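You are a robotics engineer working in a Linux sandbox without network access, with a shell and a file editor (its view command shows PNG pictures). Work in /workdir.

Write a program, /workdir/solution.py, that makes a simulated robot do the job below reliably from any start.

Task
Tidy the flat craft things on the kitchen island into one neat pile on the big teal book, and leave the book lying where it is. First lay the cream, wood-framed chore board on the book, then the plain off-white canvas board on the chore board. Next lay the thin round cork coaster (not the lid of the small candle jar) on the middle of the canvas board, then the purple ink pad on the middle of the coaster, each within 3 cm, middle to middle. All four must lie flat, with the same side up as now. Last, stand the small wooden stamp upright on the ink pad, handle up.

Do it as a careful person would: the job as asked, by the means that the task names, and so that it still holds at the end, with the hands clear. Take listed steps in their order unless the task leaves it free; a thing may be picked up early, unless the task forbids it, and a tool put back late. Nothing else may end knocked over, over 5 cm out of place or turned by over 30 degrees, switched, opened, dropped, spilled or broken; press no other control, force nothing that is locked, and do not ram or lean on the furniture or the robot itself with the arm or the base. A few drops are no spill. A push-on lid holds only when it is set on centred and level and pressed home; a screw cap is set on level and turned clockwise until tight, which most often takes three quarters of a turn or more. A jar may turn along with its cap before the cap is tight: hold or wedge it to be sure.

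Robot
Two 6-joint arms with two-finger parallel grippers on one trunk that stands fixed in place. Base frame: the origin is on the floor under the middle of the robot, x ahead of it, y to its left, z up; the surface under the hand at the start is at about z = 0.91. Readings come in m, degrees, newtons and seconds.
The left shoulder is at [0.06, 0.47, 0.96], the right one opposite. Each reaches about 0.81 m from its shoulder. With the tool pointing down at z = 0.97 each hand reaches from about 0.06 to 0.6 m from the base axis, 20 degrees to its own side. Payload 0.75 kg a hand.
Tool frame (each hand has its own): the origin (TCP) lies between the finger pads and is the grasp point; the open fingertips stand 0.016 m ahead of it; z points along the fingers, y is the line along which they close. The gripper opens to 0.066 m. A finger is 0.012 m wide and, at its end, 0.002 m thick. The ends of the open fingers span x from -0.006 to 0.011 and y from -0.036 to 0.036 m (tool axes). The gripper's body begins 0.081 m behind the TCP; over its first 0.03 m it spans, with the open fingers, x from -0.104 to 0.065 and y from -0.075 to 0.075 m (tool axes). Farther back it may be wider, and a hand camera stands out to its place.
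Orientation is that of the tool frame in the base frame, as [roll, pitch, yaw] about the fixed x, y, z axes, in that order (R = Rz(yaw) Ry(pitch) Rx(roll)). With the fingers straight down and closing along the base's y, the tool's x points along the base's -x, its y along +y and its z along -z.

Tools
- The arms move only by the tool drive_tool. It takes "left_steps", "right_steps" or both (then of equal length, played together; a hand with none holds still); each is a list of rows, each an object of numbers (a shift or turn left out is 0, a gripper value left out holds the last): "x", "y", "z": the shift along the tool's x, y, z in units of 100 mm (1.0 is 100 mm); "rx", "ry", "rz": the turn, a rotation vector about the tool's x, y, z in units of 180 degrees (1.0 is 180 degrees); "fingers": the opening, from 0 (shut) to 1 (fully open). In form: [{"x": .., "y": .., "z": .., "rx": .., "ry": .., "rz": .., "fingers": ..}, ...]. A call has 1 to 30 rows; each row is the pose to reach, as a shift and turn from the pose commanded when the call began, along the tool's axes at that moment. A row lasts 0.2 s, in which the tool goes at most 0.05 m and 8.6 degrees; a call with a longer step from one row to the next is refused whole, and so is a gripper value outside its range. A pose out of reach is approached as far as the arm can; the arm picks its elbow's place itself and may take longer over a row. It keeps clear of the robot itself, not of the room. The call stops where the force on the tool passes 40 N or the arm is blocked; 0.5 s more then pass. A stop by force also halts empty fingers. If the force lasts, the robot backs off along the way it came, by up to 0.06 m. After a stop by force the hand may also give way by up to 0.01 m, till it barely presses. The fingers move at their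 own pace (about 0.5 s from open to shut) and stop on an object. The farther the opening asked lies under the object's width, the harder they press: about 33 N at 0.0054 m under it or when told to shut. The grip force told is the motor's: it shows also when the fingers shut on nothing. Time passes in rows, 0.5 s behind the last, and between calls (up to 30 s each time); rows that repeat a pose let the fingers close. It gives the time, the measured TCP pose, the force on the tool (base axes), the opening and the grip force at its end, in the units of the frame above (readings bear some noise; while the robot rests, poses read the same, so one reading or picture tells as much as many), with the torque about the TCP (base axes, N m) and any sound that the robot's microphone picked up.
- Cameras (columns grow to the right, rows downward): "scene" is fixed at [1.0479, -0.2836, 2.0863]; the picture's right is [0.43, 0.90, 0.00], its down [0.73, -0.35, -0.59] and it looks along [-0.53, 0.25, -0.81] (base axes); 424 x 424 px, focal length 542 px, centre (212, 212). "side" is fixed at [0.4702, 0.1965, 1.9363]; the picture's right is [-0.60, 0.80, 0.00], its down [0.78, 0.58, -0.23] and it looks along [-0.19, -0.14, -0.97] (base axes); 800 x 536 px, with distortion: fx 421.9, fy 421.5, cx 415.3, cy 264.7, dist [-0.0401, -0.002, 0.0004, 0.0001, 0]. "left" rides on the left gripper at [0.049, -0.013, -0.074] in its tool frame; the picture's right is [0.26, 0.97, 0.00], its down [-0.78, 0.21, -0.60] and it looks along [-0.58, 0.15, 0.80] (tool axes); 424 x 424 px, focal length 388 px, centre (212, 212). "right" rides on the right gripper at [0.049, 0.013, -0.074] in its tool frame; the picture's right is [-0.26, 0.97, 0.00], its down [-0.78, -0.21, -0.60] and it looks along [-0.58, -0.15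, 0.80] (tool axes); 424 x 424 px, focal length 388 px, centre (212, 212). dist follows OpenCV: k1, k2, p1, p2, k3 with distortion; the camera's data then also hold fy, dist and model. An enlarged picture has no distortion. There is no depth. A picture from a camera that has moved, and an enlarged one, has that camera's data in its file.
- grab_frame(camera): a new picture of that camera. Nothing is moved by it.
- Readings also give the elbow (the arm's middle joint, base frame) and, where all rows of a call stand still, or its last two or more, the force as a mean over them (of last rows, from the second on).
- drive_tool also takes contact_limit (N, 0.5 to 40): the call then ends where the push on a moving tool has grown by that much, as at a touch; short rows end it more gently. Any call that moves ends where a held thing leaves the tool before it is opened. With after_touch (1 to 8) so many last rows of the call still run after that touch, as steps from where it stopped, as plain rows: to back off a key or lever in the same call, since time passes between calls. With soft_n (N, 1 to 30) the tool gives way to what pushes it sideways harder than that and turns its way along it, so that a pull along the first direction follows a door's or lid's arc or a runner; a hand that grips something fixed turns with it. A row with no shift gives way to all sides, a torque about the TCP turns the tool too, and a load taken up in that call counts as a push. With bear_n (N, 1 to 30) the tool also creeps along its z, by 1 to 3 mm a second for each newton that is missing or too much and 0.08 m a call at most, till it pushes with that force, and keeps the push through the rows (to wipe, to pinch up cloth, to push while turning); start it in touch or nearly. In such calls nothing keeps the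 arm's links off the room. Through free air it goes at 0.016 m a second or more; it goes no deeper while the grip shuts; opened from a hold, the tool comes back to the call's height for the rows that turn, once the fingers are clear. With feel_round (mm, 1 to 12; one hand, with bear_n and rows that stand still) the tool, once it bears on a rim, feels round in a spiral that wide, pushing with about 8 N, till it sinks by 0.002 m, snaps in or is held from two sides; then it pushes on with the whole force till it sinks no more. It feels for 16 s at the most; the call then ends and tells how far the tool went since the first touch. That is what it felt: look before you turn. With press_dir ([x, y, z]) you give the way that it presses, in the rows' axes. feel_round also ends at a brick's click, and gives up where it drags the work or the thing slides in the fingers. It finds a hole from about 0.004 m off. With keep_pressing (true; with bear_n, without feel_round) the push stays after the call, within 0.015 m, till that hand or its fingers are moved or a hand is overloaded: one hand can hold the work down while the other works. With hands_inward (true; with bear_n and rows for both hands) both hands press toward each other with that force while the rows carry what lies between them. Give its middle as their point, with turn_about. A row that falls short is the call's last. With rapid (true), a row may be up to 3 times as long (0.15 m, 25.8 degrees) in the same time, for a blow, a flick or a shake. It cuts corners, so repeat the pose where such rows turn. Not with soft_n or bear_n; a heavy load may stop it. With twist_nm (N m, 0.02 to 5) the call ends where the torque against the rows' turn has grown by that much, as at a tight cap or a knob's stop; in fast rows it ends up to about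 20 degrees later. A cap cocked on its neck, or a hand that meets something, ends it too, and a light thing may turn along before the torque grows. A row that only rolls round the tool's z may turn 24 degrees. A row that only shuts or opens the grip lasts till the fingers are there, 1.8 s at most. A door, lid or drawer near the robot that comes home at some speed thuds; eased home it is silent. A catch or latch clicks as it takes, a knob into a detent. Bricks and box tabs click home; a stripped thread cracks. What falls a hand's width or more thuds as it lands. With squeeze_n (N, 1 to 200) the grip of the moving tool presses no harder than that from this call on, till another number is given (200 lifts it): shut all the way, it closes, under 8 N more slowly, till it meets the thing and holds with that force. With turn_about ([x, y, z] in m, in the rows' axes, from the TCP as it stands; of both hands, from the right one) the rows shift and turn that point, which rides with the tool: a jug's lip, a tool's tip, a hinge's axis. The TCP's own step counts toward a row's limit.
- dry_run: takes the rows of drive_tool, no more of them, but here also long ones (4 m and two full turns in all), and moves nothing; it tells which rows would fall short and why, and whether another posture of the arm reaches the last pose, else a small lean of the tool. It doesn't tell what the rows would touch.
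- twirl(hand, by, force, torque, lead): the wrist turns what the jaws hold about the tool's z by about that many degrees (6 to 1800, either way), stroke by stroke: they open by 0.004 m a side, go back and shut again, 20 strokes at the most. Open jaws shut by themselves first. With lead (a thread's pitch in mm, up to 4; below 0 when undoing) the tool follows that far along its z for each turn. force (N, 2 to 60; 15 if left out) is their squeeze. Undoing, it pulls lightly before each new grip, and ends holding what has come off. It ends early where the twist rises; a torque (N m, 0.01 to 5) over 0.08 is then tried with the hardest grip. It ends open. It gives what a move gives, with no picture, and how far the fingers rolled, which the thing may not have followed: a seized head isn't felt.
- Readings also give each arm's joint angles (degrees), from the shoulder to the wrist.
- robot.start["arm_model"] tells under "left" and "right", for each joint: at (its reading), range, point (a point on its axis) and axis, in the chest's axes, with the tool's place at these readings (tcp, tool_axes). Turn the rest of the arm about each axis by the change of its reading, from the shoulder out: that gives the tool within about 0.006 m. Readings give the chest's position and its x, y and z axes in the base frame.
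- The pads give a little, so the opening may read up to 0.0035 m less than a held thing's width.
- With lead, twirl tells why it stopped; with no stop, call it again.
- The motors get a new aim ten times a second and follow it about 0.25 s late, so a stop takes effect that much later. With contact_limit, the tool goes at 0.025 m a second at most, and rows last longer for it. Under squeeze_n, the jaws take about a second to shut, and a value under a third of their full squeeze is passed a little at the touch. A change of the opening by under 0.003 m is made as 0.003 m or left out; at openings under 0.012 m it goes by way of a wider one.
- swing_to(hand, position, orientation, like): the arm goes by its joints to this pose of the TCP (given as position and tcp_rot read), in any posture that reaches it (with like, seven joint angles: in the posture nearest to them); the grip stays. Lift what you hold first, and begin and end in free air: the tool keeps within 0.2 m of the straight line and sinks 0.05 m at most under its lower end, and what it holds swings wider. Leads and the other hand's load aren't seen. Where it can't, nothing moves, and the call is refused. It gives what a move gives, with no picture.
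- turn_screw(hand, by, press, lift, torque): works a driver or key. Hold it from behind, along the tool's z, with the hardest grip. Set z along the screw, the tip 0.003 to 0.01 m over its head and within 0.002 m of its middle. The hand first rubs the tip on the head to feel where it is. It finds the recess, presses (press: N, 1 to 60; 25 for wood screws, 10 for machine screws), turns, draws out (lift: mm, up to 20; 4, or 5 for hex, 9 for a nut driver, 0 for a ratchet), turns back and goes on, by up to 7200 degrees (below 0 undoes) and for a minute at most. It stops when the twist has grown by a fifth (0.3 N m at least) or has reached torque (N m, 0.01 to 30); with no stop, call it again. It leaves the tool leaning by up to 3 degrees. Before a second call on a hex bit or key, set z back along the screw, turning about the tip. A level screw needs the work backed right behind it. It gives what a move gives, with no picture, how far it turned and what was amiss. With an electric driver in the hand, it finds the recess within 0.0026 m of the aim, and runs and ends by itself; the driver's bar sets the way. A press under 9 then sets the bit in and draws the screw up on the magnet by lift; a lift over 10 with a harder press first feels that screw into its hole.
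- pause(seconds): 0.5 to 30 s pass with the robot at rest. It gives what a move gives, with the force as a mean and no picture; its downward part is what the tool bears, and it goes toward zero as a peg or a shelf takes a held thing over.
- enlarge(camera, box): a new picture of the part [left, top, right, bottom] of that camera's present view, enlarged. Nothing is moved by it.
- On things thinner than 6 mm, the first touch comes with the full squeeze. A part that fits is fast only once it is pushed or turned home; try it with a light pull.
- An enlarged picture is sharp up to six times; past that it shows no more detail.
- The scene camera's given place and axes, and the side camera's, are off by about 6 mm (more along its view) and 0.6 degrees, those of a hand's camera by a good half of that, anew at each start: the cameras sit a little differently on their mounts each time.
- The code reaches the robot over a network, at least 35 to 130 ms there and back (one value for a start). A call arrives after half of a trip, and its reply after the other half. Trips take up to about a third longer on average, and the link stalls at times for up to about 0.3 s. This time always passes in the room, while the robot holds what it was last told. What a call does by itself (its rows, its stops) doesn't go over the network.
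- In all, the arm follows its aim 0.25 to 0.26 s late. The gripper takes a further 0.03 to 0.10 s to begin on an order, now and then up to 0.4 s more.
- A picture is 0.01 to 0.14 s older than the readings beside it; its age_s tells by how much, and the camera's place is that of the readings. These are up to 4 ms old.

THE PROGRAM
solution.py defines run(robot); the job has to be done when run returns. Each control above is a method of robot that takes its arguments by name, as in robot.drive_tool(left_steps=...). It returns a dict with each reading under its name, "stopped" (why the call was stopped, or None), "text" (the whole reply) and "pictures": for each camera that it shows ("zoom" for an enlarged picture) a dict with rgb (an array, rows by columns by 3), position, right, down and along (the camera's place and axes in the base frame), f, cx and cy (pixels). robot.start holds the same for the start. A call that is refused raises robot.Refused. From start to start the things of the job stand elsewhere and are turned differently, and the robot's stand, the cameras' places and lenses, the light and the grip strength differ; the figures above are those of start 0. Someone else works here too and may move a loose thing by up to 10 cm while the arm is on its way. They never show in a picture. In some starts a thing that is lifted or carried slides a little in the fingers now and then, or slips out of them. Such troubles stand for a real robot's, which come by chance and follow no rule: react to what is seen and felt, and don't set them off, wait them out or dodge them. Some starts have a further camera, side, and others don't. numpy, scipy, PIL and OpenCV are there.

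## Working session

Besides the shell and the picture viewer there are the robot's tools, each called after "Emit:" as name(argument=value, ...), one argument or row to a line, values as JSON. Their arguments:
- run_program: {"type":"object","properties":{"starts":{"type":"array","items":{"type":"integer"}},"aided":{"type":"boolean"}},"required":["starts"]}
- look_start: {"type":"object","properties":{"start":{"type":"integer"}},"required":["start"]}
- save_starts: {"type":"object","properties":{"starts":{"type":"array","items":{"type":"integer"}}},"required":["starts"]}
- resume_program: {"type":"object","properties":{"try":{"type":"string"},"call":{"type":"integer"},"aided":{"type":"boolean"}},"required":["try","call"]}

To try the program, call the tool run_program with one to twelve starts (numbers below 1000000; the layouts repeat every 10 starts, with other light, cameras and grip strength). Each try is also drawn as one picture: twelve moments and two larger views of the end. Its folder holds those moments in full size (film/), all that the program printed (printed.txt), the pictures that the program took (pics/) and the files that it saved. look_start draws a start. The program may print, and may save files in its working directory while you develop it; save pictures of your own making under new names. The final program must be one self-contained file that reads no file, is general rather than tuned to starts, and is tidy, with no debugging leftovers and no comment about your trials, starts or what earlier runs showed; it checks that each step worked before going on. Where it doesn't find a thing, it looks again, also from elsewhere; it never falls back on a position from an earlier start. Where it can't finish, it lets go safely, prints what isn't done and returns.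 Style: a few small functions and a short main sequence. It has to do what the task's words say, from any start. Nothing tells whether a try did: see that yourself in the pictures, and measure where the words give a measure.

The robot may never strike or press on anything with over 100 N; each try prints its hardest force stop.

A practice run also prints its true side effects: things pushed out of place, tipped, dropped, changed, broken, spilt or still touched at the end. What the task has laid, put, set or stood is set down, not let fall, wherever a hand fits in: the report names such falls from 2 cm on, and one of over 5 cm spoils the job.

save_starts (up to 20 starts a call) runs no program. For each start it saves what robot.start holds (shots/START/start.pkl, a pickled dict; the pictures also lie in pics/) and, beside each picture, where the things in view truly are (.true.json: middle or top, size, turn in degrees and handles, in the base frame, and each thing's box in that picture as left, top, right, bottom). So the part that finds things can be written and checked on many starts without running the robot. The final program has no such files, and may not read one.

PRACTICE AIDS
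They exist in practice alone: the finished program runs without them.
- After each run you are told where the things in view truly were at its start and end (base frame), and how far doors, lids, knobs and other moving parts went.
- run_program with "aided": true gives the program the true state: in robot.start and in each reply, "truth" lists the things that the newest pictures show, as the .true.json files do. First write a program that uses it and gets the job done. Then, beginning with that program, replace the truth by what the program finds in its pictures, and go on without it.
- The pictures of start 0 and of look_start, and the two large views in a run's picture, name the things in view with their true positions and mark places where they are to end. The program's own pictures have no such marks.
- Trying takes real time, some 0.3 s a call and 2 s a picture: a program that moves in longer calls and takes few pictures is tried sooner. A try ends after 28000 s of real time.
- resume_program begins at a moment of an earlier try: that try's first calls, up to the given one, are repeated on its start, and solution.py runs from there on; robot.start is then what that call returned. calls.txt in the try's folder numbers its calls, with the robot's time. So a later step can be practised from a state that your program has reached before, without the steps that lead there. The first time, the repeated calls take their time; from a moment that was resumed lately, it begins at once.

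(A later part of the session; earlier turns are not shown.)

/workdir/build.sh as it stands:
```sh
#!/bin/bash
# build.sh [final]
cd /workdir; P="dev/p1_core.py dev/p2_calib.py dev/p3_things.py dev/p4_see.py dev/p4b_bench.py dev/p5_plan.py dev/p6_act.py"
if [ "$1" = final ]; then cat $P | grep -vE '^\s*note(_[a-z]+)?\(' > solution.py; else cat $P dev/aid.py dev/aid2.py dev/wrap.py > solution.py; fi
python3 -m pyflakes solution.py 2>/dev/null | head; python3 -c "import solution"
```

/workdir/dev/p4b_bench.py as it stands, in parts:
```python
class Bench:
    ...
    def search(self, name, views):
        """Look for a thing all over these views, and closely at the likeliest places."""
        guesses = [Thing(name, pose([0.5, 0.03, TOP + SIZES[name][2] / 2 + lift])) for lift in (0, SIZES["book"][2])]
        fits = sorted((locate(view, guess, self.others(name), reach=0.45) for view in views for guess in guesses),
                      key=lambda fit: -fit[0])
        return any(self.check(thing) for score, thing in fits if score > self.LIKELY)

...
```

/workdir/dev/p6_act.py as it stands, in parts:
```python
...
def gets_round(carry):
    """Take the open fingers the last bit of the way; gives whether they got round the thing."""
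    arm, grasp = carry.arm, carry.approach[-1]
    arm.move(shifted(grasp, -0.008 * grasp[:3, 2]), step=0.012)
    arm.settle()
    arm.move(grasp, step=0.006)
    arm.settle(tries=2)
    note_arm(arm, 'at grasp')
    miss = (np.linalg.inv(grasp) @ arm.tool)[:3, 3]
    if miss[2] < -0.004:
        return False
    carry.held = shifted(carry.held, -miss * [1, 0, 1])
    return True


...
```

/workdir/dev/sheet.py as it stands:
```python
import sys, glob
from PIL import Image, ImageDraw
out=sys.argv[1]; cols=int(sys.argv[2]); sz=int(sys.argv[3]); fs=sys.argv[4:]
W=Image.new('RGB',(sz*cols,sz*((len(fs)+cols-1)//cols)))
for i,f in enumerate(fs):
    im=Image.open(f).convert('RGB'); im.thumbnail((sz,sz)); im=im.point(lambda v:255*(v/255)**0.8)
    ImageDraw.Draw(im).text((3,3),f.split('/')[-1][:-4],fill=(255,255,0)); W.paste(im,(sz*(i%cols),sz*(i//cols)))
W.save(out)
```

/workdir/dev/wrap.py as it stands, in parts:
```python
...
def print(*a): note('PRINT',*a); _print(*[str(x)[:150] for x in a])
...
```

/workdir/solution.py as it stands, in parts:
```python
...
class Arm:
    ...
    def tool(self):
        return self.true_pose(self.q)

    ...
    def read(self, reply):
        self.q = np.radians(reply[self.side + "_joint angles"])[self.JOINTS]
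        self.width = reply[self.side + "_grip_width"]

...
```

```bash
cd /workdir && for s in 104 110 105 113; do echo == $s; awk '/STATE ink pad/,/XXX/' runs/034_start$s/notes.txt | grep -E "CARRY|hand|at grasp|gripped|PRINT" | cut -c1-150 | head -20; done; grep -h "at grasp" runs/0[23]*/notes.txt | grep "w 0.06" | python3 -c "
import sys,re,numpy as np
z=[eval(re.search(r'miss (\[.*?\])',l)[1])[2]*1000 for l in sys.stdin]; print(np.histogram(z,np.arange(-4,10)))"
```

```text
== 104
[295] CARRY ink pad left [33.0, -33.0, 70.0] 0.016 cpu 46
[307]       glance hand ink pad 0.71 [0.624, 0.292, 0.916] 34  vs guess [0, -1, 0] 1 vs truth [0, 4, 0] 1 tilt 0
[316]    at grasp tip [0.6325, 0.2867, 0.9237] miss [0.0035, 0.0007, 0.0079] F [15.8, -8.4, 21.5] w 0.0658
[319]       glance hand ink pad 0.71 [0.626, 0.292, 0.916] 33  vs guess [2, -1, 0] 0 vs truth [1, 4, 0] -1 tilt 0
[331]    at grasp tip [0.6266, 0.2883, 0.9156] miss [-0.0002, -0.0006, -0.0002] F [-2.0, 1.0, -8.2] w 0.0661
[332]    gripped  tip [0.6267, 0.2887, 0.9152] miss [-0.0001, -0.0002, -0.0006] F [19.1, -9.5, 0.3] w 0.0549
[353] CARRY stamp left [-22.0, 0.0, 65.0] 0.016 cpu 48
[362]       glance hand stamp 0.81 [0.528, 0.284, 0.939] 68  vs guess [0, -1, 0] 2 vs truth [0, 3, 0] 1 tilt 0
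[370]    at grasp tip [0.5315, 0.2814, 0.9442] miss [-0.0008, -0.0008, -0.0024] F [0.7, -0.5, -8.7] w 0.0658
[371]    gripped  tip [0.5323, 0.2818, 0.9457] miss [-0.0001, -0.0004, -0.0009] F [4.4, -1.2, -1.5] w 0.0192
[391] PRINT The pile stands.
== 110
[273] CARRY ink pad left [5.0, -4.0, 65.0] 0.016 cpu 42
[283]       glance hand ink pad 0.61 [0.617, 0.294, 0.916] 6  vs guess [-3, 0, 0] 1 vs truth [-7, 2, 0] 1 tilt 0
[291]    at grasp tip [0.6247, 0.287, 0.924] miss [0.004, -0.0004, 0.0073] F [12.4, -7.4, 20.5] w 0.0659
[294]       glance hand ink pad 0.66 [0.614, 0.296, 0.916] 7  vs guess [-6, 2, 0] 2 vs truth [-6, 2, 0] 1 tilt 0
[304]    at grasp tip [0.6188, 0.2955, 0.9144] miss [-0.0009, 0.0011, -0.0021] F [19.5, -8.0, -2.2] w 0.0661
[305]    gripped  tip [0.6173, 0.2961, 0.9144] miss [-0.0023, 0.0017, -0.0022] F [5.5, -1.6, -0.8] w 0.0553
[333] CARRY stamp left [-31.0, 0.0, 45.0] 0.016 cpu 45
[348]       glance hand stamp 0.58 [0.623, 0.123, 0.939] 40  vs guess [-3, 0, 0] 3 vs truth [-6, 3, 0] 0 tilt 0
[356]    at grasp tip [0.6328, 0.1175, 0.9501] miss [0.0006, -0.0002, 0.001] F [-1.2, 2.3, 3.3] w 0.0661
[357]    gripped  tip [0.6323, 0.1177, 0.9484] miss [0.0001, 0.0001, -0.0007] F [-10.8, 8.3, 0.8] w 0.0202
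[376] PRINT The pile stands.
== 105
[302] CARRY ink pad left [-11.0, 11.0, 65.0] 0.016 cpu 49
[309]       glance hand ink pad 0.64 [0.53, 0.317, 0.916] -11  vs guess [-2, 1, 0] 0 vs truth [1, -2, 0] 0 tilt 0
[318]    at grasp tip [0.5385, 0.3224, 0.9242] miss [0.0046, -0.0011, 0.0073] F [16.5, -5.9, 16.4] w 0.066
[321]       glance hand ink pad 0.64 [0.532, 0.317, 0.916] -12  vs guess [0, 1, 0] -1 vs truth [0, -2, 0] 0 tilt 0
[326]    at grasp tip [0.5398, 0.3277, 0.9236] miss [0.0051, -0.0007, 0.0068] F [9.5, -2.4, 14.1] w 0.066
[327]    gripped  tip [0.5372, 0.326, 0.9248] miss [0.0025, -0.0024, 0.008] F [2.5, -1.4, 15.6] w 0.0
[329] PRINT Looking again: the fingers have missed the ink pad.
[338] CARRY ink pad left [-10.0, 10.0, 65.0] 0.016 cpu 51
[345]       glance hand ink pad 0.62 [0.535, 0.32, 0.916] -10  vs guess [-2, 1, 0] 0 vs truth [0, -2, 0] -1 tilt 0
[356]    at grasp tip [0.5406, 0.3249, 0.9242] miss [0.002, -0.0017, 0.0074] F [-14.0, 6.1, 16.3] w 0.0657
[359]       glance hand ink pad 0.63 [0.534, 0.319, 0.916] -11  vs guess [-3, 0, 0] -1 vs truth [1, -1, 0] -1 tilt 0
[364]    at grasp tip [0.5427, 0.3294, 0.924] miss [0.0035, -0.0005, 0.0072] F [5.4, -1.3, 16.3] w 0.0657
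[367]       glance hand ink pad 0.56 [0.535, 0.318, 0.916] -11  vs guess [-2, -1, 0] -1 vs truth [0, -2, 0] 0 tilt 0
[375]    at grasp tip [0.5369, 0.3193, 0.9158] miss [-0.0003, -0.0011, -0.0009] F [9.5, -3.3, -3.9] w 0.0657
[376]    gripped  tip [0.5368, 0.3191, 0.9157] miss [-0.0004, -0.0013, -0.0009] F [12.8, -4.4, -0.5] w 0.0551
[396] CARRY stamp left [-26.0, 0.0, 50.0] 0.016 cpu 54
[406]       glance hand stamp 0.58 [0.642, 0.183, 0.939] -72  vs guess [-3, 2, 0] 9 vs truth [0, -1, 0] 11 tilt 0
[415]    at grasp tip [0.6533, 0.1783, 0.945] miss [0.0012, 0.0003, -0.0033] F [20.3, -10.7, 0.2] w 0.066
[416]    gripped  tip [0.6532, 0.1781, 0.945] miss [0.0011, 0.0001, -0.0033] F [13.2, -6.8, 0.4] w 0.0188
[439] PRINT The pile stands.
== 113
[268] CARRY ink pad left [-89.0, -1.0, 60.0] 0.016 cpu 42
[280]       glance hand ink pad 0.48 [0.576, 0.236, 0.916] -88  vs guess [-2, 3, 0] 1 vs truth [-3, 3, 0] 1 tilt 0
[287]    at grasp tip [0.5839, 0.2325, 0.9173] miss [0.0003, -0.0006, -0.0003] F [5.1, -1.9, 6.9] w 0.0656
[288]    gripped  tip [0.5834, 0.233, 0.916] miss [-0.0002, -0.0001, -0.0015] F [0.5, -0.6, 5.8] w 0.055
[311] CARRY stamp left [-47.0, -15.0, 25.0] 0.016 cpu 46
[324]       glance hand stamp 0.0 [0.691, 0.088, 0.939] -39  vs guess [-2, 7, 0] -6 vs truth [-3, 7, 0] -1 tilt 0
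[333]    at grasp tip [0.7002, 0.0734, 0.9479] miss [-0.0002, 0.0003, -0.0045] F [22.1, -8.3, -4.4] w 0.0659
[334]    gripped  tip [0.701, 0.0747, 0.9477] miss [0.0005, 0.0016, -0.0047] F [17.0, -6.4, 0.5] w 0.0198
[358] PRINT The pile stands.
(array([12, 11, 23, 36, 32,  3,  0,  1,  0,  0,  3, 28,  8]), array([-4, -3, -2, -1,  0,  1,  2,  3,  4,  5,  6,  7,  8,  9]))
```

```bash
cd /workdir && grep -h "at grasp" runs/0[123]*/notes.txt | grep -v "w 0.06" | python3 -c "
import sys,re,numpy as np
z=[eval(re.search(r'miss (\[.*?\])',l)[1])[2]*1000 for l in sys.stdin]; print('pinch',len(z),min(z),max(z))"
python3 - <<'EOF'
p='dev/p6_act.py'; s=open(p).read()
s=s.replace("if miss[2] < -0.004:","if miss[2] < -0.004 or arm.tool[2, 3] > grasp[2, 3] + 0.005:"); open(p,'w').write(s)
EOF
./build.sh final; cat > dev/lint.py <<'EOF'
import ast,builtins,re,collections
src=open('/workdir/solution.py').read(); t=ast.parse(src)
print('lines',len(src.splitlines()),'longest',max(map(len,src.splitlines())))
loads=collections.Counter(n.id for n in ast.walk(t) if isinstance(n,ast.Name) and isinstance(n.ctx,ast.Load))
attrs=collections.Counter(n.attr for n in ast.walk(t) if isinstance(n,ast.Attribute) and isinstance(n.ctx,ast.Load))
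defs={n.name for n in ast.walk(t) if isinstance(n,(ast.FunctionDef,ast.ClassDef))}|{n.id for n in ast.walk(t) if isinstance(n,ast.Name) and isinstance(n.ctx,ast.Store)}|{a.arg for n in ast.walk(t) if isinstance(n,ast.arguments) for a in n.args+n.kwonlyargs+[x for x in(n.vararg,n.kwarg) if x]}|{(a.asname or a.name) for n in ast.walk(t) if isinstance(n,(ast.Import,ast.ImportFrom)) for a in n.names}|{n.name for n in ast.walk(t) if isinstance(n,ast.ExceptHandler) and n.name}
print('undefined',[n for n in loads if n not in defs and not hasattr(builtins,n)])
print('unused',[n for n in defs if not loads[n] and not attrs[n]])
print('unused attrs',{n.attr for n in ast.walk(t) if isinstance(n,ast.Attribute) and isinstance(n.ctx,ast.Store) and not attrs[n.attr]})
print('leftovers',re.findall(r'\bnote\w*|truth|\bopen\(|pickle|INJECT|start \d+',src))
EOF
python3 dev/lint.py; grep -n -B3 -A2 "^# ---" solution.py | head -90; grep -n -B4 "^class Bench" solution.py
```

```text
pinch 278 -3.4 2.3
lines 1359 longest 120
undefined []
unused ['_']
unused attrs set()
leftovers []
22-    """A step could not be done as planned."""
23-
24-
25:# ---------------------------------------------------------------- geometry
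26-
27-def rot_y(a):
--
90-    return [p for a, b in zip(poses, poses[1:]) for p in line(a, b, step)]
91-
92-
93:# ---------------------------------------------------------------- arms
94-
95-def hand_hull(opening):
--
283-    return row if opening is None else dict(row, fingers=float(opening / OPEN))
284-
285-
286:# ---------------------------------------------------------------- cameras
287-
288-def unclipped(rgb):
--
338-    return np.stack(np.broadcast_arrays(xs[:, None], ys[None, :], height), axis=-1)
339-
340-
341:# ---------------------------------------------------------------- calibration
342-
343-def speckles(view, things=()):
--
408-        arm.offset, arm.mount = x[part[arm]][:6], nudged(np.eye(4), x[part[arm]][6:])
409-    return nudged(np.eye(4), x[:6])
410-
411:# ---------------------------------------------------------------- things
412-
413-SIZES = {                       # length, width and height
--
524-    """The level distance between two points."""
525-    return math.dist(a[:2], b[:2])
526-
527:# ---------------------------------------------------------------- finding things
528-
529-TINTS = {                       # lowest and highest tints of a thing's rim, against the granite's, and their blur
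--
823-        return bool(arm) and score < self.LIKELY and apart(self.glance(thing, arm, 0.11).centre, thing.centre) > 0.015
824-
825-
826:# ---------------------------------------------------------------- planning
827-
828-DICE = np.random.default_rng(0)
--
1156-    return None
1157-
1158-
1159:# ---------------------------------------------------------------- moving things
1160-
1161-def withdraw(arm, poses):
--
1313-        set_down(bench, move)
1314-
1315-
1316:# ---------------------------------------------------------------- the job
1317-
1318-NEAT, NEAR = 0.014, 0.024       # middle to middle: what is aimed for, and what will do
682-        fits.append((sums.max(), slope, grid[sums.argmax(), 0, 0] - BEVEL))
683-    return max(fits)[1:]
684-
685-
686:class Bench:
```

```bash
cd /workdir && sed -i '1i\\' dev/p3_things.py dev/p4_see.py && python3 - <<'EOF'
p='dev/p4b_bench.py'; s=open(p).read()
s=s.replace("\n\nclass Bench:","\n\n# ---------------------------------------------------------------- looking\n\nclass Bench:",1); open(p,'w').write(s)
p='dev/p1_core.py'; s=open(p).read()
if not s.startswith('"""'):
    s='''"""Piles the craft things on the teal book: chore board, canvas board, coaster, ink pad and stamp.

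The flat things are slid part way over the island's edge and pinched there; the others are grasped from above.
After every move the robot looks at all of them again and goes on with the lowest one that is out of place."""

'''+s
open(p,'w').write(s)
EOF
./build.sh final && python3 dev/lint.py && cp solution.py dev/old/final_v6.py && md5sum solution.py && mkdir -p dev/old/v6 && cp dev/p*.py dev/old/v6/; head -8 solution.py; grep -n -B3 "^# -* \(things\|finding things\|looking\)" solution.py
```

```text
lines 1368 longest 120
undefined []
unused ['_']
unused attrs set()
leftovers []
30ea94b751e306d4473b0e805c61a1df  solution.py
"""Piles the craft things on the teal book: chore board, canvas board, coaster, ink pad and stamp.

The flat things are slid part way over the island's edge and pinched there; the others are grasped from above.
After every move the robot looks at all of them again and goes on with the lowest one that is out of place."""

import heapq
import itertools
import math
414-    return nudged(np.eye(4), x[:6])
415-
416-
417:# ---------------------------------------------------------------- things
--
531-    return math.dist(a[:2], b[:2])
532-
533-
534:# ---------------------------------------------------------------- finding things
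--
690-    return max(fits)[1:]
691-
692-
693:# ---------------------------------------------------------------- looking
```

Emit:
run_program(
  starts=[200,201,202,203,204,205,206,207,208,209],
  aided=false,
)

```text
start 200: the program ran to its end; ended at 349 s after 344 calls; force stops 0; side effects: none; picture: runs/035_start200/film.png
truly, at the start (base frame, m): chore board middle [0.344, 0.251, 0.913], turned 88.0 degrees; first atlas book middle [0.415, 0.08, 0.924], turned -179.0 degrees; canvas board middle [0.39, -0.131, 0.912], turned 162.0 degrees; cork coaster middle [0.324, -0.317, 0.913], turned -85.0 degrees; ink pad middle [0.624, 0.292, 0.916], turned 5.0 degrees; chore stamp middle [0.629, 0.12, 0.939], turned -140.0 degrees; cork candle lid middle [0.58, -0.265, 0.968], turned 90.0 degrees; cedar candle middle [0.58, -0.265, 0.935], turned 115.0 degrees
truly, at the end (base frame, m): chore board middle [0.416, 0.08, 0.941], turned 88.0 degrees; first atlas book middle [0.415, 0.08, 0.924], turned 91.0 degrees; canvas board middle [0.414, 0.076, 0.946], turned 179.0 degrees; cork coaster middle [0.415, 0.077, 0.951], turned -56.0 degrees; ink pad middle [0.415, 0.075, 0.96], turned 0.0 degrees; chore stamp middle [0.416, 0.075, 0.995], turned -140.0 degrees; hobnail glass middle [0.45, -0.59, 0.804], turned 90.0 degrees
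truly, parts that move: thermometer power key slides from 0 (shut) to 2 (open) mm: -0 at the start, -0 to -0 on the way, -0 at the end
The pile stands.

start 201: the program ran to its end; ended at 405 s after 377 calls; force stops 0; side effects: none; picture: runs/035_start201/film.png
truly, at the start (base frame, m): chore board middle [0.385, 0.262, 0.913], turned 135.0 degrees; first atlas book middle [0.415, 0.03, 0.924], turned -179.0 degrees; canvas board middle [0.384, -0.171, 0.912], turned -179.0 degrees; cork coaster middle [0.45, -0.356, 0.913], turned -31.0 degrees; ink pad middle [0.638, 0.266, 0.916], turned 18.0 degrees; chore stamp middle [0.578, 0.188, 0.939], turned 69.0 degrees; cork candle lid middle [0.58, -0.315, 0.968], turned 90.0 degrees; cedar candle middle [0.58, -0.315, 0.935], turned 115.0 degrees
truly, at the end (base frame, m): chore board middle [0.42, 0.032, 0.941], turned 89.0 degrees; first atlas book middle [0.415, 0.03, 0.924], turned -142.0 degrees; canvas board middle [0.419, 0.03, 0.946], turned -180.0 degrees; cork coaster middle [0.423, 0.033, 0.951], turned -12.0 degrees; ink pad middle [0.421, 0.034, 0.96], turned -1.0 degrees; chore stamp middle [0.422, 0.03, 0.995], turned 71.0 degrees; cork candle lid middle [0.58, -0.315, 0.968], turned 90.0 degrees; cedar candle middle [0.58, -0.315, 0.935], turned 115.0 degrees
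Looking again: the chore board has moved.
The pile stands.

start 202: the program ran to its end; ended at 364 s after 345 calls; force stops 0; side effects: none; picture: runs/035_start202/film.png
truly, at the start (base frame, m): chore board middle [0.364, 0.285, 0.913], turned 3.0 degrees; first atlas book middle [0.415, 0.08, 0.924], turned -179.0 degrees; canvas board middle [0.342, -0.104, 0.912], turned -4.0 degrees; cork coaster middle [0.384, -0.301, 0.913], turned 79.0 degrees; ink pad middle [0.613, 0.3, 0.916], turned 93.0 degrees; chore stamp middle [0.609, 0.207, 0.939], turned 14.0 degrees; cork candle lid middle [0.58, -0.265, 0.968], turned 90.0 degrees; cedar candle middle [0.58, -0.265, 0.935], turned 115.0 degrees
truly, at the end (base frame, m): chore board middle [0.417, 0.093, 0.941], turned -90.0 degrees; first atlas book middle [0.415, 0.08, 0.924], turned -95.0 degrees; canvas board middle [0.417, 0.091, 0.946], turned 1.0 degrees; cork coaster middle [0.42, 0.093, 0.951], turned 125.0 degrees; ink pad middle [0.418, 0.092, 0.96], turned 89.0 degrees; chore stamp middle [0.419, 0.089, 0.995], turned 14.0 degrees; hobnail glass middle [0.45, -0.59, 0.804], turned 90.0 degrees
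The pile stands.

start 203: the program ran to its end; ended at 353 s after 360 calls; force stops 0; side effects: none; picture: runs/035_start203/film.png
truly, at the start (base frame, m): chore board middle [0.407, 0.263, 0.913], turned 74.0 degrees; first atlas book middle [0.465, 0.03, 0.924], turned -179.0 degrees; canvas board middle [0.446, -0.152, 0.912], turned -2.0 degrees; cork coaster middle [0.382, -0.343, 0.913], turned -135.0 degrees; ink pad middle [0.579, 0.233, 0.916], turned 91.0 degrees; chore stamp middle [0.694, 0.081, 0.939], turned 142.0 degrees; gadget drawer middle [0.548, -0.029, 0.768], slid to 0.0 (shut 0.0, open 0.42)
truly, at the end (base frame, m): chore board middle [0.463, 0.04, 0.941], turned 95.0 degrees; first atlas book middle [0.465, 0.03, 0.924], turned -93.0 degrees; canvas board middle [0.465, 0.039, 0.946], turned 1.0 degrees; cork coaster middle [0.465, 0.041, 0.951], turned -100.0 degrees; ink pad middle [0.472, 0.04, 0.96], turned 91.0 degrees; chore stamp middle [0.473, 0.041, 0.995], turned 128.0 degrees
truly, parts that move: gadget drawer slides from 0 (shut) to 420 (open) mm: 0 at the start, 0 to 0 on the way, 0 at the end
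Looking again: the chore board has moved.
The pile stands.

start 204: the program ran to its end; ended at 384 s after 371 calls; force stops 0; side effects: none; picture: runs/035_start204/film.png
truly, at the start (base frame, m): chore board middle [0.338, 0.313, 0.913], turned 155.0 degrees; first atlas book middle [0.415, 0.08, 0.924], turned -179.0 degrees; canvas board middle [0.372, -0.139, 0.912], turned -158.0 degrees; cork coaster middle [0.371, -0.312, 0.913], turned -77.0 degrees; ink pad middle [0.624, 0.288, 0.916], turned 33.0 degrees; chore stamp middle [0.528, 0.281, 0.939], turned 67.0 degrees; cork candle lid middle [0.58, -0.265, 0.968], turned 90.0 degrees; cedar candle middle [0.58, -0.265, 0.935], turned 115.0 degrees
truly, at the end (base frame, m): chore board middle [0.425, 0.078, 0.941], turned 89.0 degrees; first atlas book middle [0.415, 0.08, 0.924], turned 140.0 degrees; canvas board middle [0.421, 0.075, 0.946], turned 180.0 degrees; cork coaster middle [0.425, 0.076, 0.951], turned -34.0 degrees; ink pad middle [0.426, 0.078, 0.96], turned 0.0 degrees; chore stamp middle [0.425, 0.075, 0.995], turned 63.0 degrees
Looking again: the canvas board has moved.
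The pile stands.

start 205: the program ran to its end; ended at 369 s after 364 calls; force stops 0; side effects: none; picture: runs/035_start205/film.png
truly, at the start (base frame, m): chore board middle [0.351, 0.315, 0.913], turned 163.0 degrees; first atlas book middle [0.415, 0.08, 0.924], turned -179.0 degrees; canvas board middle [0.402, -0.129, 0.912], turned -6.0 degrees; cork coaster middle [0.313, -0.296, 0.913], turned -3.0 degrees; ink pad middle [0.537, 0.316, 0.916], turned -13.0 degrees; chore stamp middle [0.642, 0.184, 0.939], turned 97.0 degrees; cork candle lid middle [0.58, -0.265, 0.968], turned 90.0 degrees; cedar candle middle [0.58, -0.265, 0.935], turned 115.0 degrees
truly, at the end (base frame, m): chore board middle [0.417, 0.085, 0.941], turned 87.0 degrees; first atlas book middle [0.415, 0.08, 0.924], turned -95.0 degrees; canvas board middle [0.414, 0.083, 0.946], turned 1.0 degrees; cork coaster middle [0.417, 0.083, 0.951], turned 22.0 degrees; ink pad middle [0.415, 0.085, 0.96], turned 0.0 degrees; chore stamp middle [0.417, 0.087, 0.995], turned 98.0 degrees; hobnail glass middle [0.45, -0.59, 0.804], turned 90.0 degrees
truly, parts that move: thermometer power key slides from 0 (shut) to 2 (open) mm: -0 at the start, -0 to -0 on the way, -0 at the end
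Looking again: the left arm was stopped: stopped in row 5 (left hand): the held thing left the tool; the commanded pose is now the measured one.
The pile stands.

start 206: the program ran to its end; ended at 345 s after 338 calls; force stops 0; side effects: none; picture: runs/035_start206/film.png
truly, at the start (base frame, m): chore board middle [0.379, 0.367, 0.913], turned 71.0 degrees; first atlas book middle [0.415, 0.13, 0.924], turned -179.0 degrees; canvas board middle [0.372, -0.069, 0.912], turned -179.0 degrees; cork coaster middle [0.452, -0.271, 0.915], turned -84.0 degrees; ink pad middle [0.615, 0.365, 0.916], turned 18.0 degrees; chore stamp middle [0.598, 0.171, 0.939], turned 19.0 degrees; hobnail glass middle [0.45, -0.54, 0.804], turned 90.0 degrees; cork candle lid middle [0.58, -0.215, 0.968], turned 90.0 degrees; cedar candle middle [0.58, -0.215, 0.935], turned 115.0 degrees
truly, at the end (base frame, m): chore board middle [0.413, 0.131, 0.941], turned 89.0 degrees; first atlas book middle [0.415, 0.13, 0.924], turned -78.0 degrees; canvas board middle [0.414, 0.132, 0.946], turned -179.0 degrees; cork coaster middle [0.416, 0.131, 0.951], turned -82.0 degrees; ink pad middle [0.416, 0.131, 0.96], turned 0.0 degrees; chore stamp middle [0.416, 0.131, 0.995], turned 18.0 degrees; hobnail glass middle [0.45, -0.54, 0.804], turned 90.0 degrees
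truly, parts that move: thermometer power key slides from 0 (shut) to 2 (open) mm: -0 at the start, -0 to -0 on the way, -0 at the end
The pile stands.

start 207: the program ran to its end; ended at 354 s after 369 calls; force stops 0; side effects: none; picture: runs/035_start207/film.png
truly, at the start (base frame, m): chore board middle [0.418, 0.318, 0.913], turned 128.0 degrees; first atlas book middle [0.465, 0.08, 0.924], turned -179.0 degrees; canvas board middle [0.419, -0.124, 0.912], turned 168.0 degrees; cork coaster middle [0.423, -0.301, 0.913], turned 98.0 degrees; ink pad middle [0.611, 0.287, 0.916], turned 130.0 degrees; chore stamp middle [0.705, 0.272, 0.939], turned 140.0 degrees; cork candle lid middle [0.63, -0.265, 0.968], turned 90.0 degrees; cedar candle middle [0.63, -0.265, 0.935], turned 115.0 degrees
truly, at the end (base frame, m): chore board middle [0.473, 0.08, 0.941], turned 88.0 degrees; first atlas book middle [0.465, 0.08, 0.924], turned 177.0 degrees; canvas board middle [0.476, 0.08, 0.946], turned -178.0 degrees; cork coaster middle [0.479, 0.081, 0.951], turned 93.0 degrees; ink pad middle [0.477, 0.08, 0.96], turned 90.0 degrees; chore stamp middle [0.477, 0.078, 0.995], turned 140.0 degrees
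truly, parts that move: gadget drawer slides from 0 (shut) to 420 (open) mm: 0 at the start, 0 to 0 on the way, 0 at the end; thermometer power key slides from 0 (shut) to 2 (open) mm: -0 at the start, -0 to -0 on the way, -0 at the end
The pile stands.

start 208: the program ran to its end; ended at 333 s after 337 calls; force stops 0; side effects: none; picture: runs/035_start208/film.png
truly, at the start (base frame, m): chore board middle [0.418, 0.302, 0.913], turned -29.0 degrees; first atlas book middle [0.415, 0.08, 0.924], turned -179.0 degrees; canvas board middle [0.372, -0.107, 0.912], turned 180.0 degrees; cork coaster middle [0.419, -0.309, 0.913], turned 84.0 degrees; ink pad middle [0.619, 0.329, 0.916], turned -38.0 degrees; chore stamp middle [0.575, 0.242, 0.939], turned 96.0 degrees; cork candle lid middle [0.58, -0.265, 0.968], turned 90.0 degrees; cedar candle middle [0.58, -0.265, 0.935], turned 115.0 degrees
truly, at the end (base frame, m): chore board middle [0.405, 0.083, 0.941], turned -91.0 degrees; first atlas book middle [0.415, 0.08, 0.924], turned -20.0 degrees; canvas board middle [0.405, 0.081, 0.946], turned 178.0 degrees; cork coaster middle [0.407, 0.076, 0.951], turned 113.0 degrees; ink pad middle [0.408, 0.08, 0.96], turned -2.0 degrees; chore stamp middle [0.411, 0.081, 0.995], turned 96.0 degrees; hobnail glass middle [0.45, -0.59, 0.804], turned 90.0 degrees
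truly, parts that move: thermometer power key slides from 0 (shut) to 2 (open) mm: -0 at the start, -0 to -0 on the way, -0 at the end
The pile stands.

start 209: the program ran to its end; ended at 375 s after 370 calls; force stops 0; side effects: none; picture: runs/035_start209/film.png
truly, at the start (base frame, m): chore board middle [0.404, 0.263, 0.913], turned -105.0 degrees; first atlas book middle [0.415, 0.03, 0.924], turned -179.0 degrees; canvas board middle [0.39, -0.19, 0.912], turned 90.0 degrees; cork coaster middle [0.448, -0.356, 0.913], turned 84.0 degrees; ink pad middle [0.662, 0.242, 0.916], turned -154.0 degrees; chore stamp middle [0.624, 0.113, 0.939], turned 41.0 degrees; cork candle lid middle [0.58, -0.315, 0.968], turned 90.0 degrees; cedar candle middle [0.58, -0.315, 0.935], turned 115.0 degrees
truly, at the end (base frame, m): chore board middle [0.42, 0.032, 0.941], turned -92.0 degrees; first atlas book middle [0.415, 0.03, 0.924], turned -177.0 degrees; canvas board middle [0.424, 0.029, 0.946], turned 179.0 degrees; cork coaster middle [0.428, 0.029, 0.951], turned 105.0 degrees; ink pad middle [0.428, 0.03, 0.96], turned 179.0 degrees; chore stamp middle [0.429, 0.031, 0.995], turned 40.0 degrees; cork candle lid middle [0.58, -0.315, 0.968], turned 90.0 degrees; cedar candle middle [0.58, -0.315, 0.935], turned 115.0 degrees
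truly, parts that move: thermometer power key slides from 0 (shut) to 2 (open) mm: -0 at the start, -0 to -0 on the way, -0 at the end
The pile stands.
```

```bash
cd /workdir; ls runs/035_start205/film; python3 dev/sheet.py /tmp/s.png 5 330 $(for s in 200 201 202 203 204 205 206 207 208 209; do ls runs/035_start$s/pics/*_zoom.png | tail -1; done); grep -n -i -E "stop|left the" runs/035_start205/calls.txt; awk '{print $1,$2,$4}' runs/035_start205/calls.txt | grep grab_frame | tail -5; python3 - <<'EOF'
import math
E={200:[(.415,.08),(.416,.08),(.414,.076),(.415,.077),(.415,.075),(.416,.075)],201:[(.415,.03),(.42,.032),(.419,.03),(.423,.033),(.421,.034),(.422,.03)],202:[(.415,.08),(.417,.093),(.417,.091),(.42,.093),(.418,.092),(.419,.089)],203:[(.465,.03),(.463,.04),(.465,.039),(.465,.041),(.472,.04),(.473,.041)],204:[(.415,.08),(.425,.078),(.421,.075),(.425,.076),(.426,.078),(.425,.075)],205:[(.415,.08),(.417,.085),(.414,.083),(.417,.083),(.415,.085),(.417,.087)],206:[(.415,.13),(.413,.131),(.414,.132),(.416,.131),(.416,.131),(.416,.131)],207:[(.465,.08),(.473,.08),(.476,.08),(.479,.081),(.477,.08),(.477,.078)],208:[(.415,.08),(.405,.083),(.405,.081),(.407,.076),(.408,.08),(.411,.081)],209:[(.415,.03),(.42,.032),(.424,.029),(.428,.029),(.428,.03),(.429,.031)]}
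for k,v in E.items(): print(k,[round(1000*math.dist(a,b)) for a,b in zip(v,v[1:])])
EOF
```

```text
00_0s.png
01_26s.png
02_44s.png
03_66s.png
04_90s.png
05_111s.png
06_139s.png
07_165s.png
08_207s.png
09_257s.png
10_302s.png
11_369s.png
35 45.2 grab_frame
38 48.2 grab_frame
271 283.5 grab_frame
295 304.4 grab_frame
336 342.5 grab_frame
200 [1, 4, 1, 2, 1]
201 [5, 2, 5, 2, 4]
202 [13, 2, 4, 2, 3]
203 [10, 2, 2, 7, 1]
204 [10, 5, 4, 2, 3]
205 [5, 4, 3, 3, 3]
206 [2, 1, 2, 0, 0]
207 [8, 3, 3, 2, 2]
208 [10, 2, 5, 4, 3]
209 [5, 5, 4, 1, 1]
```

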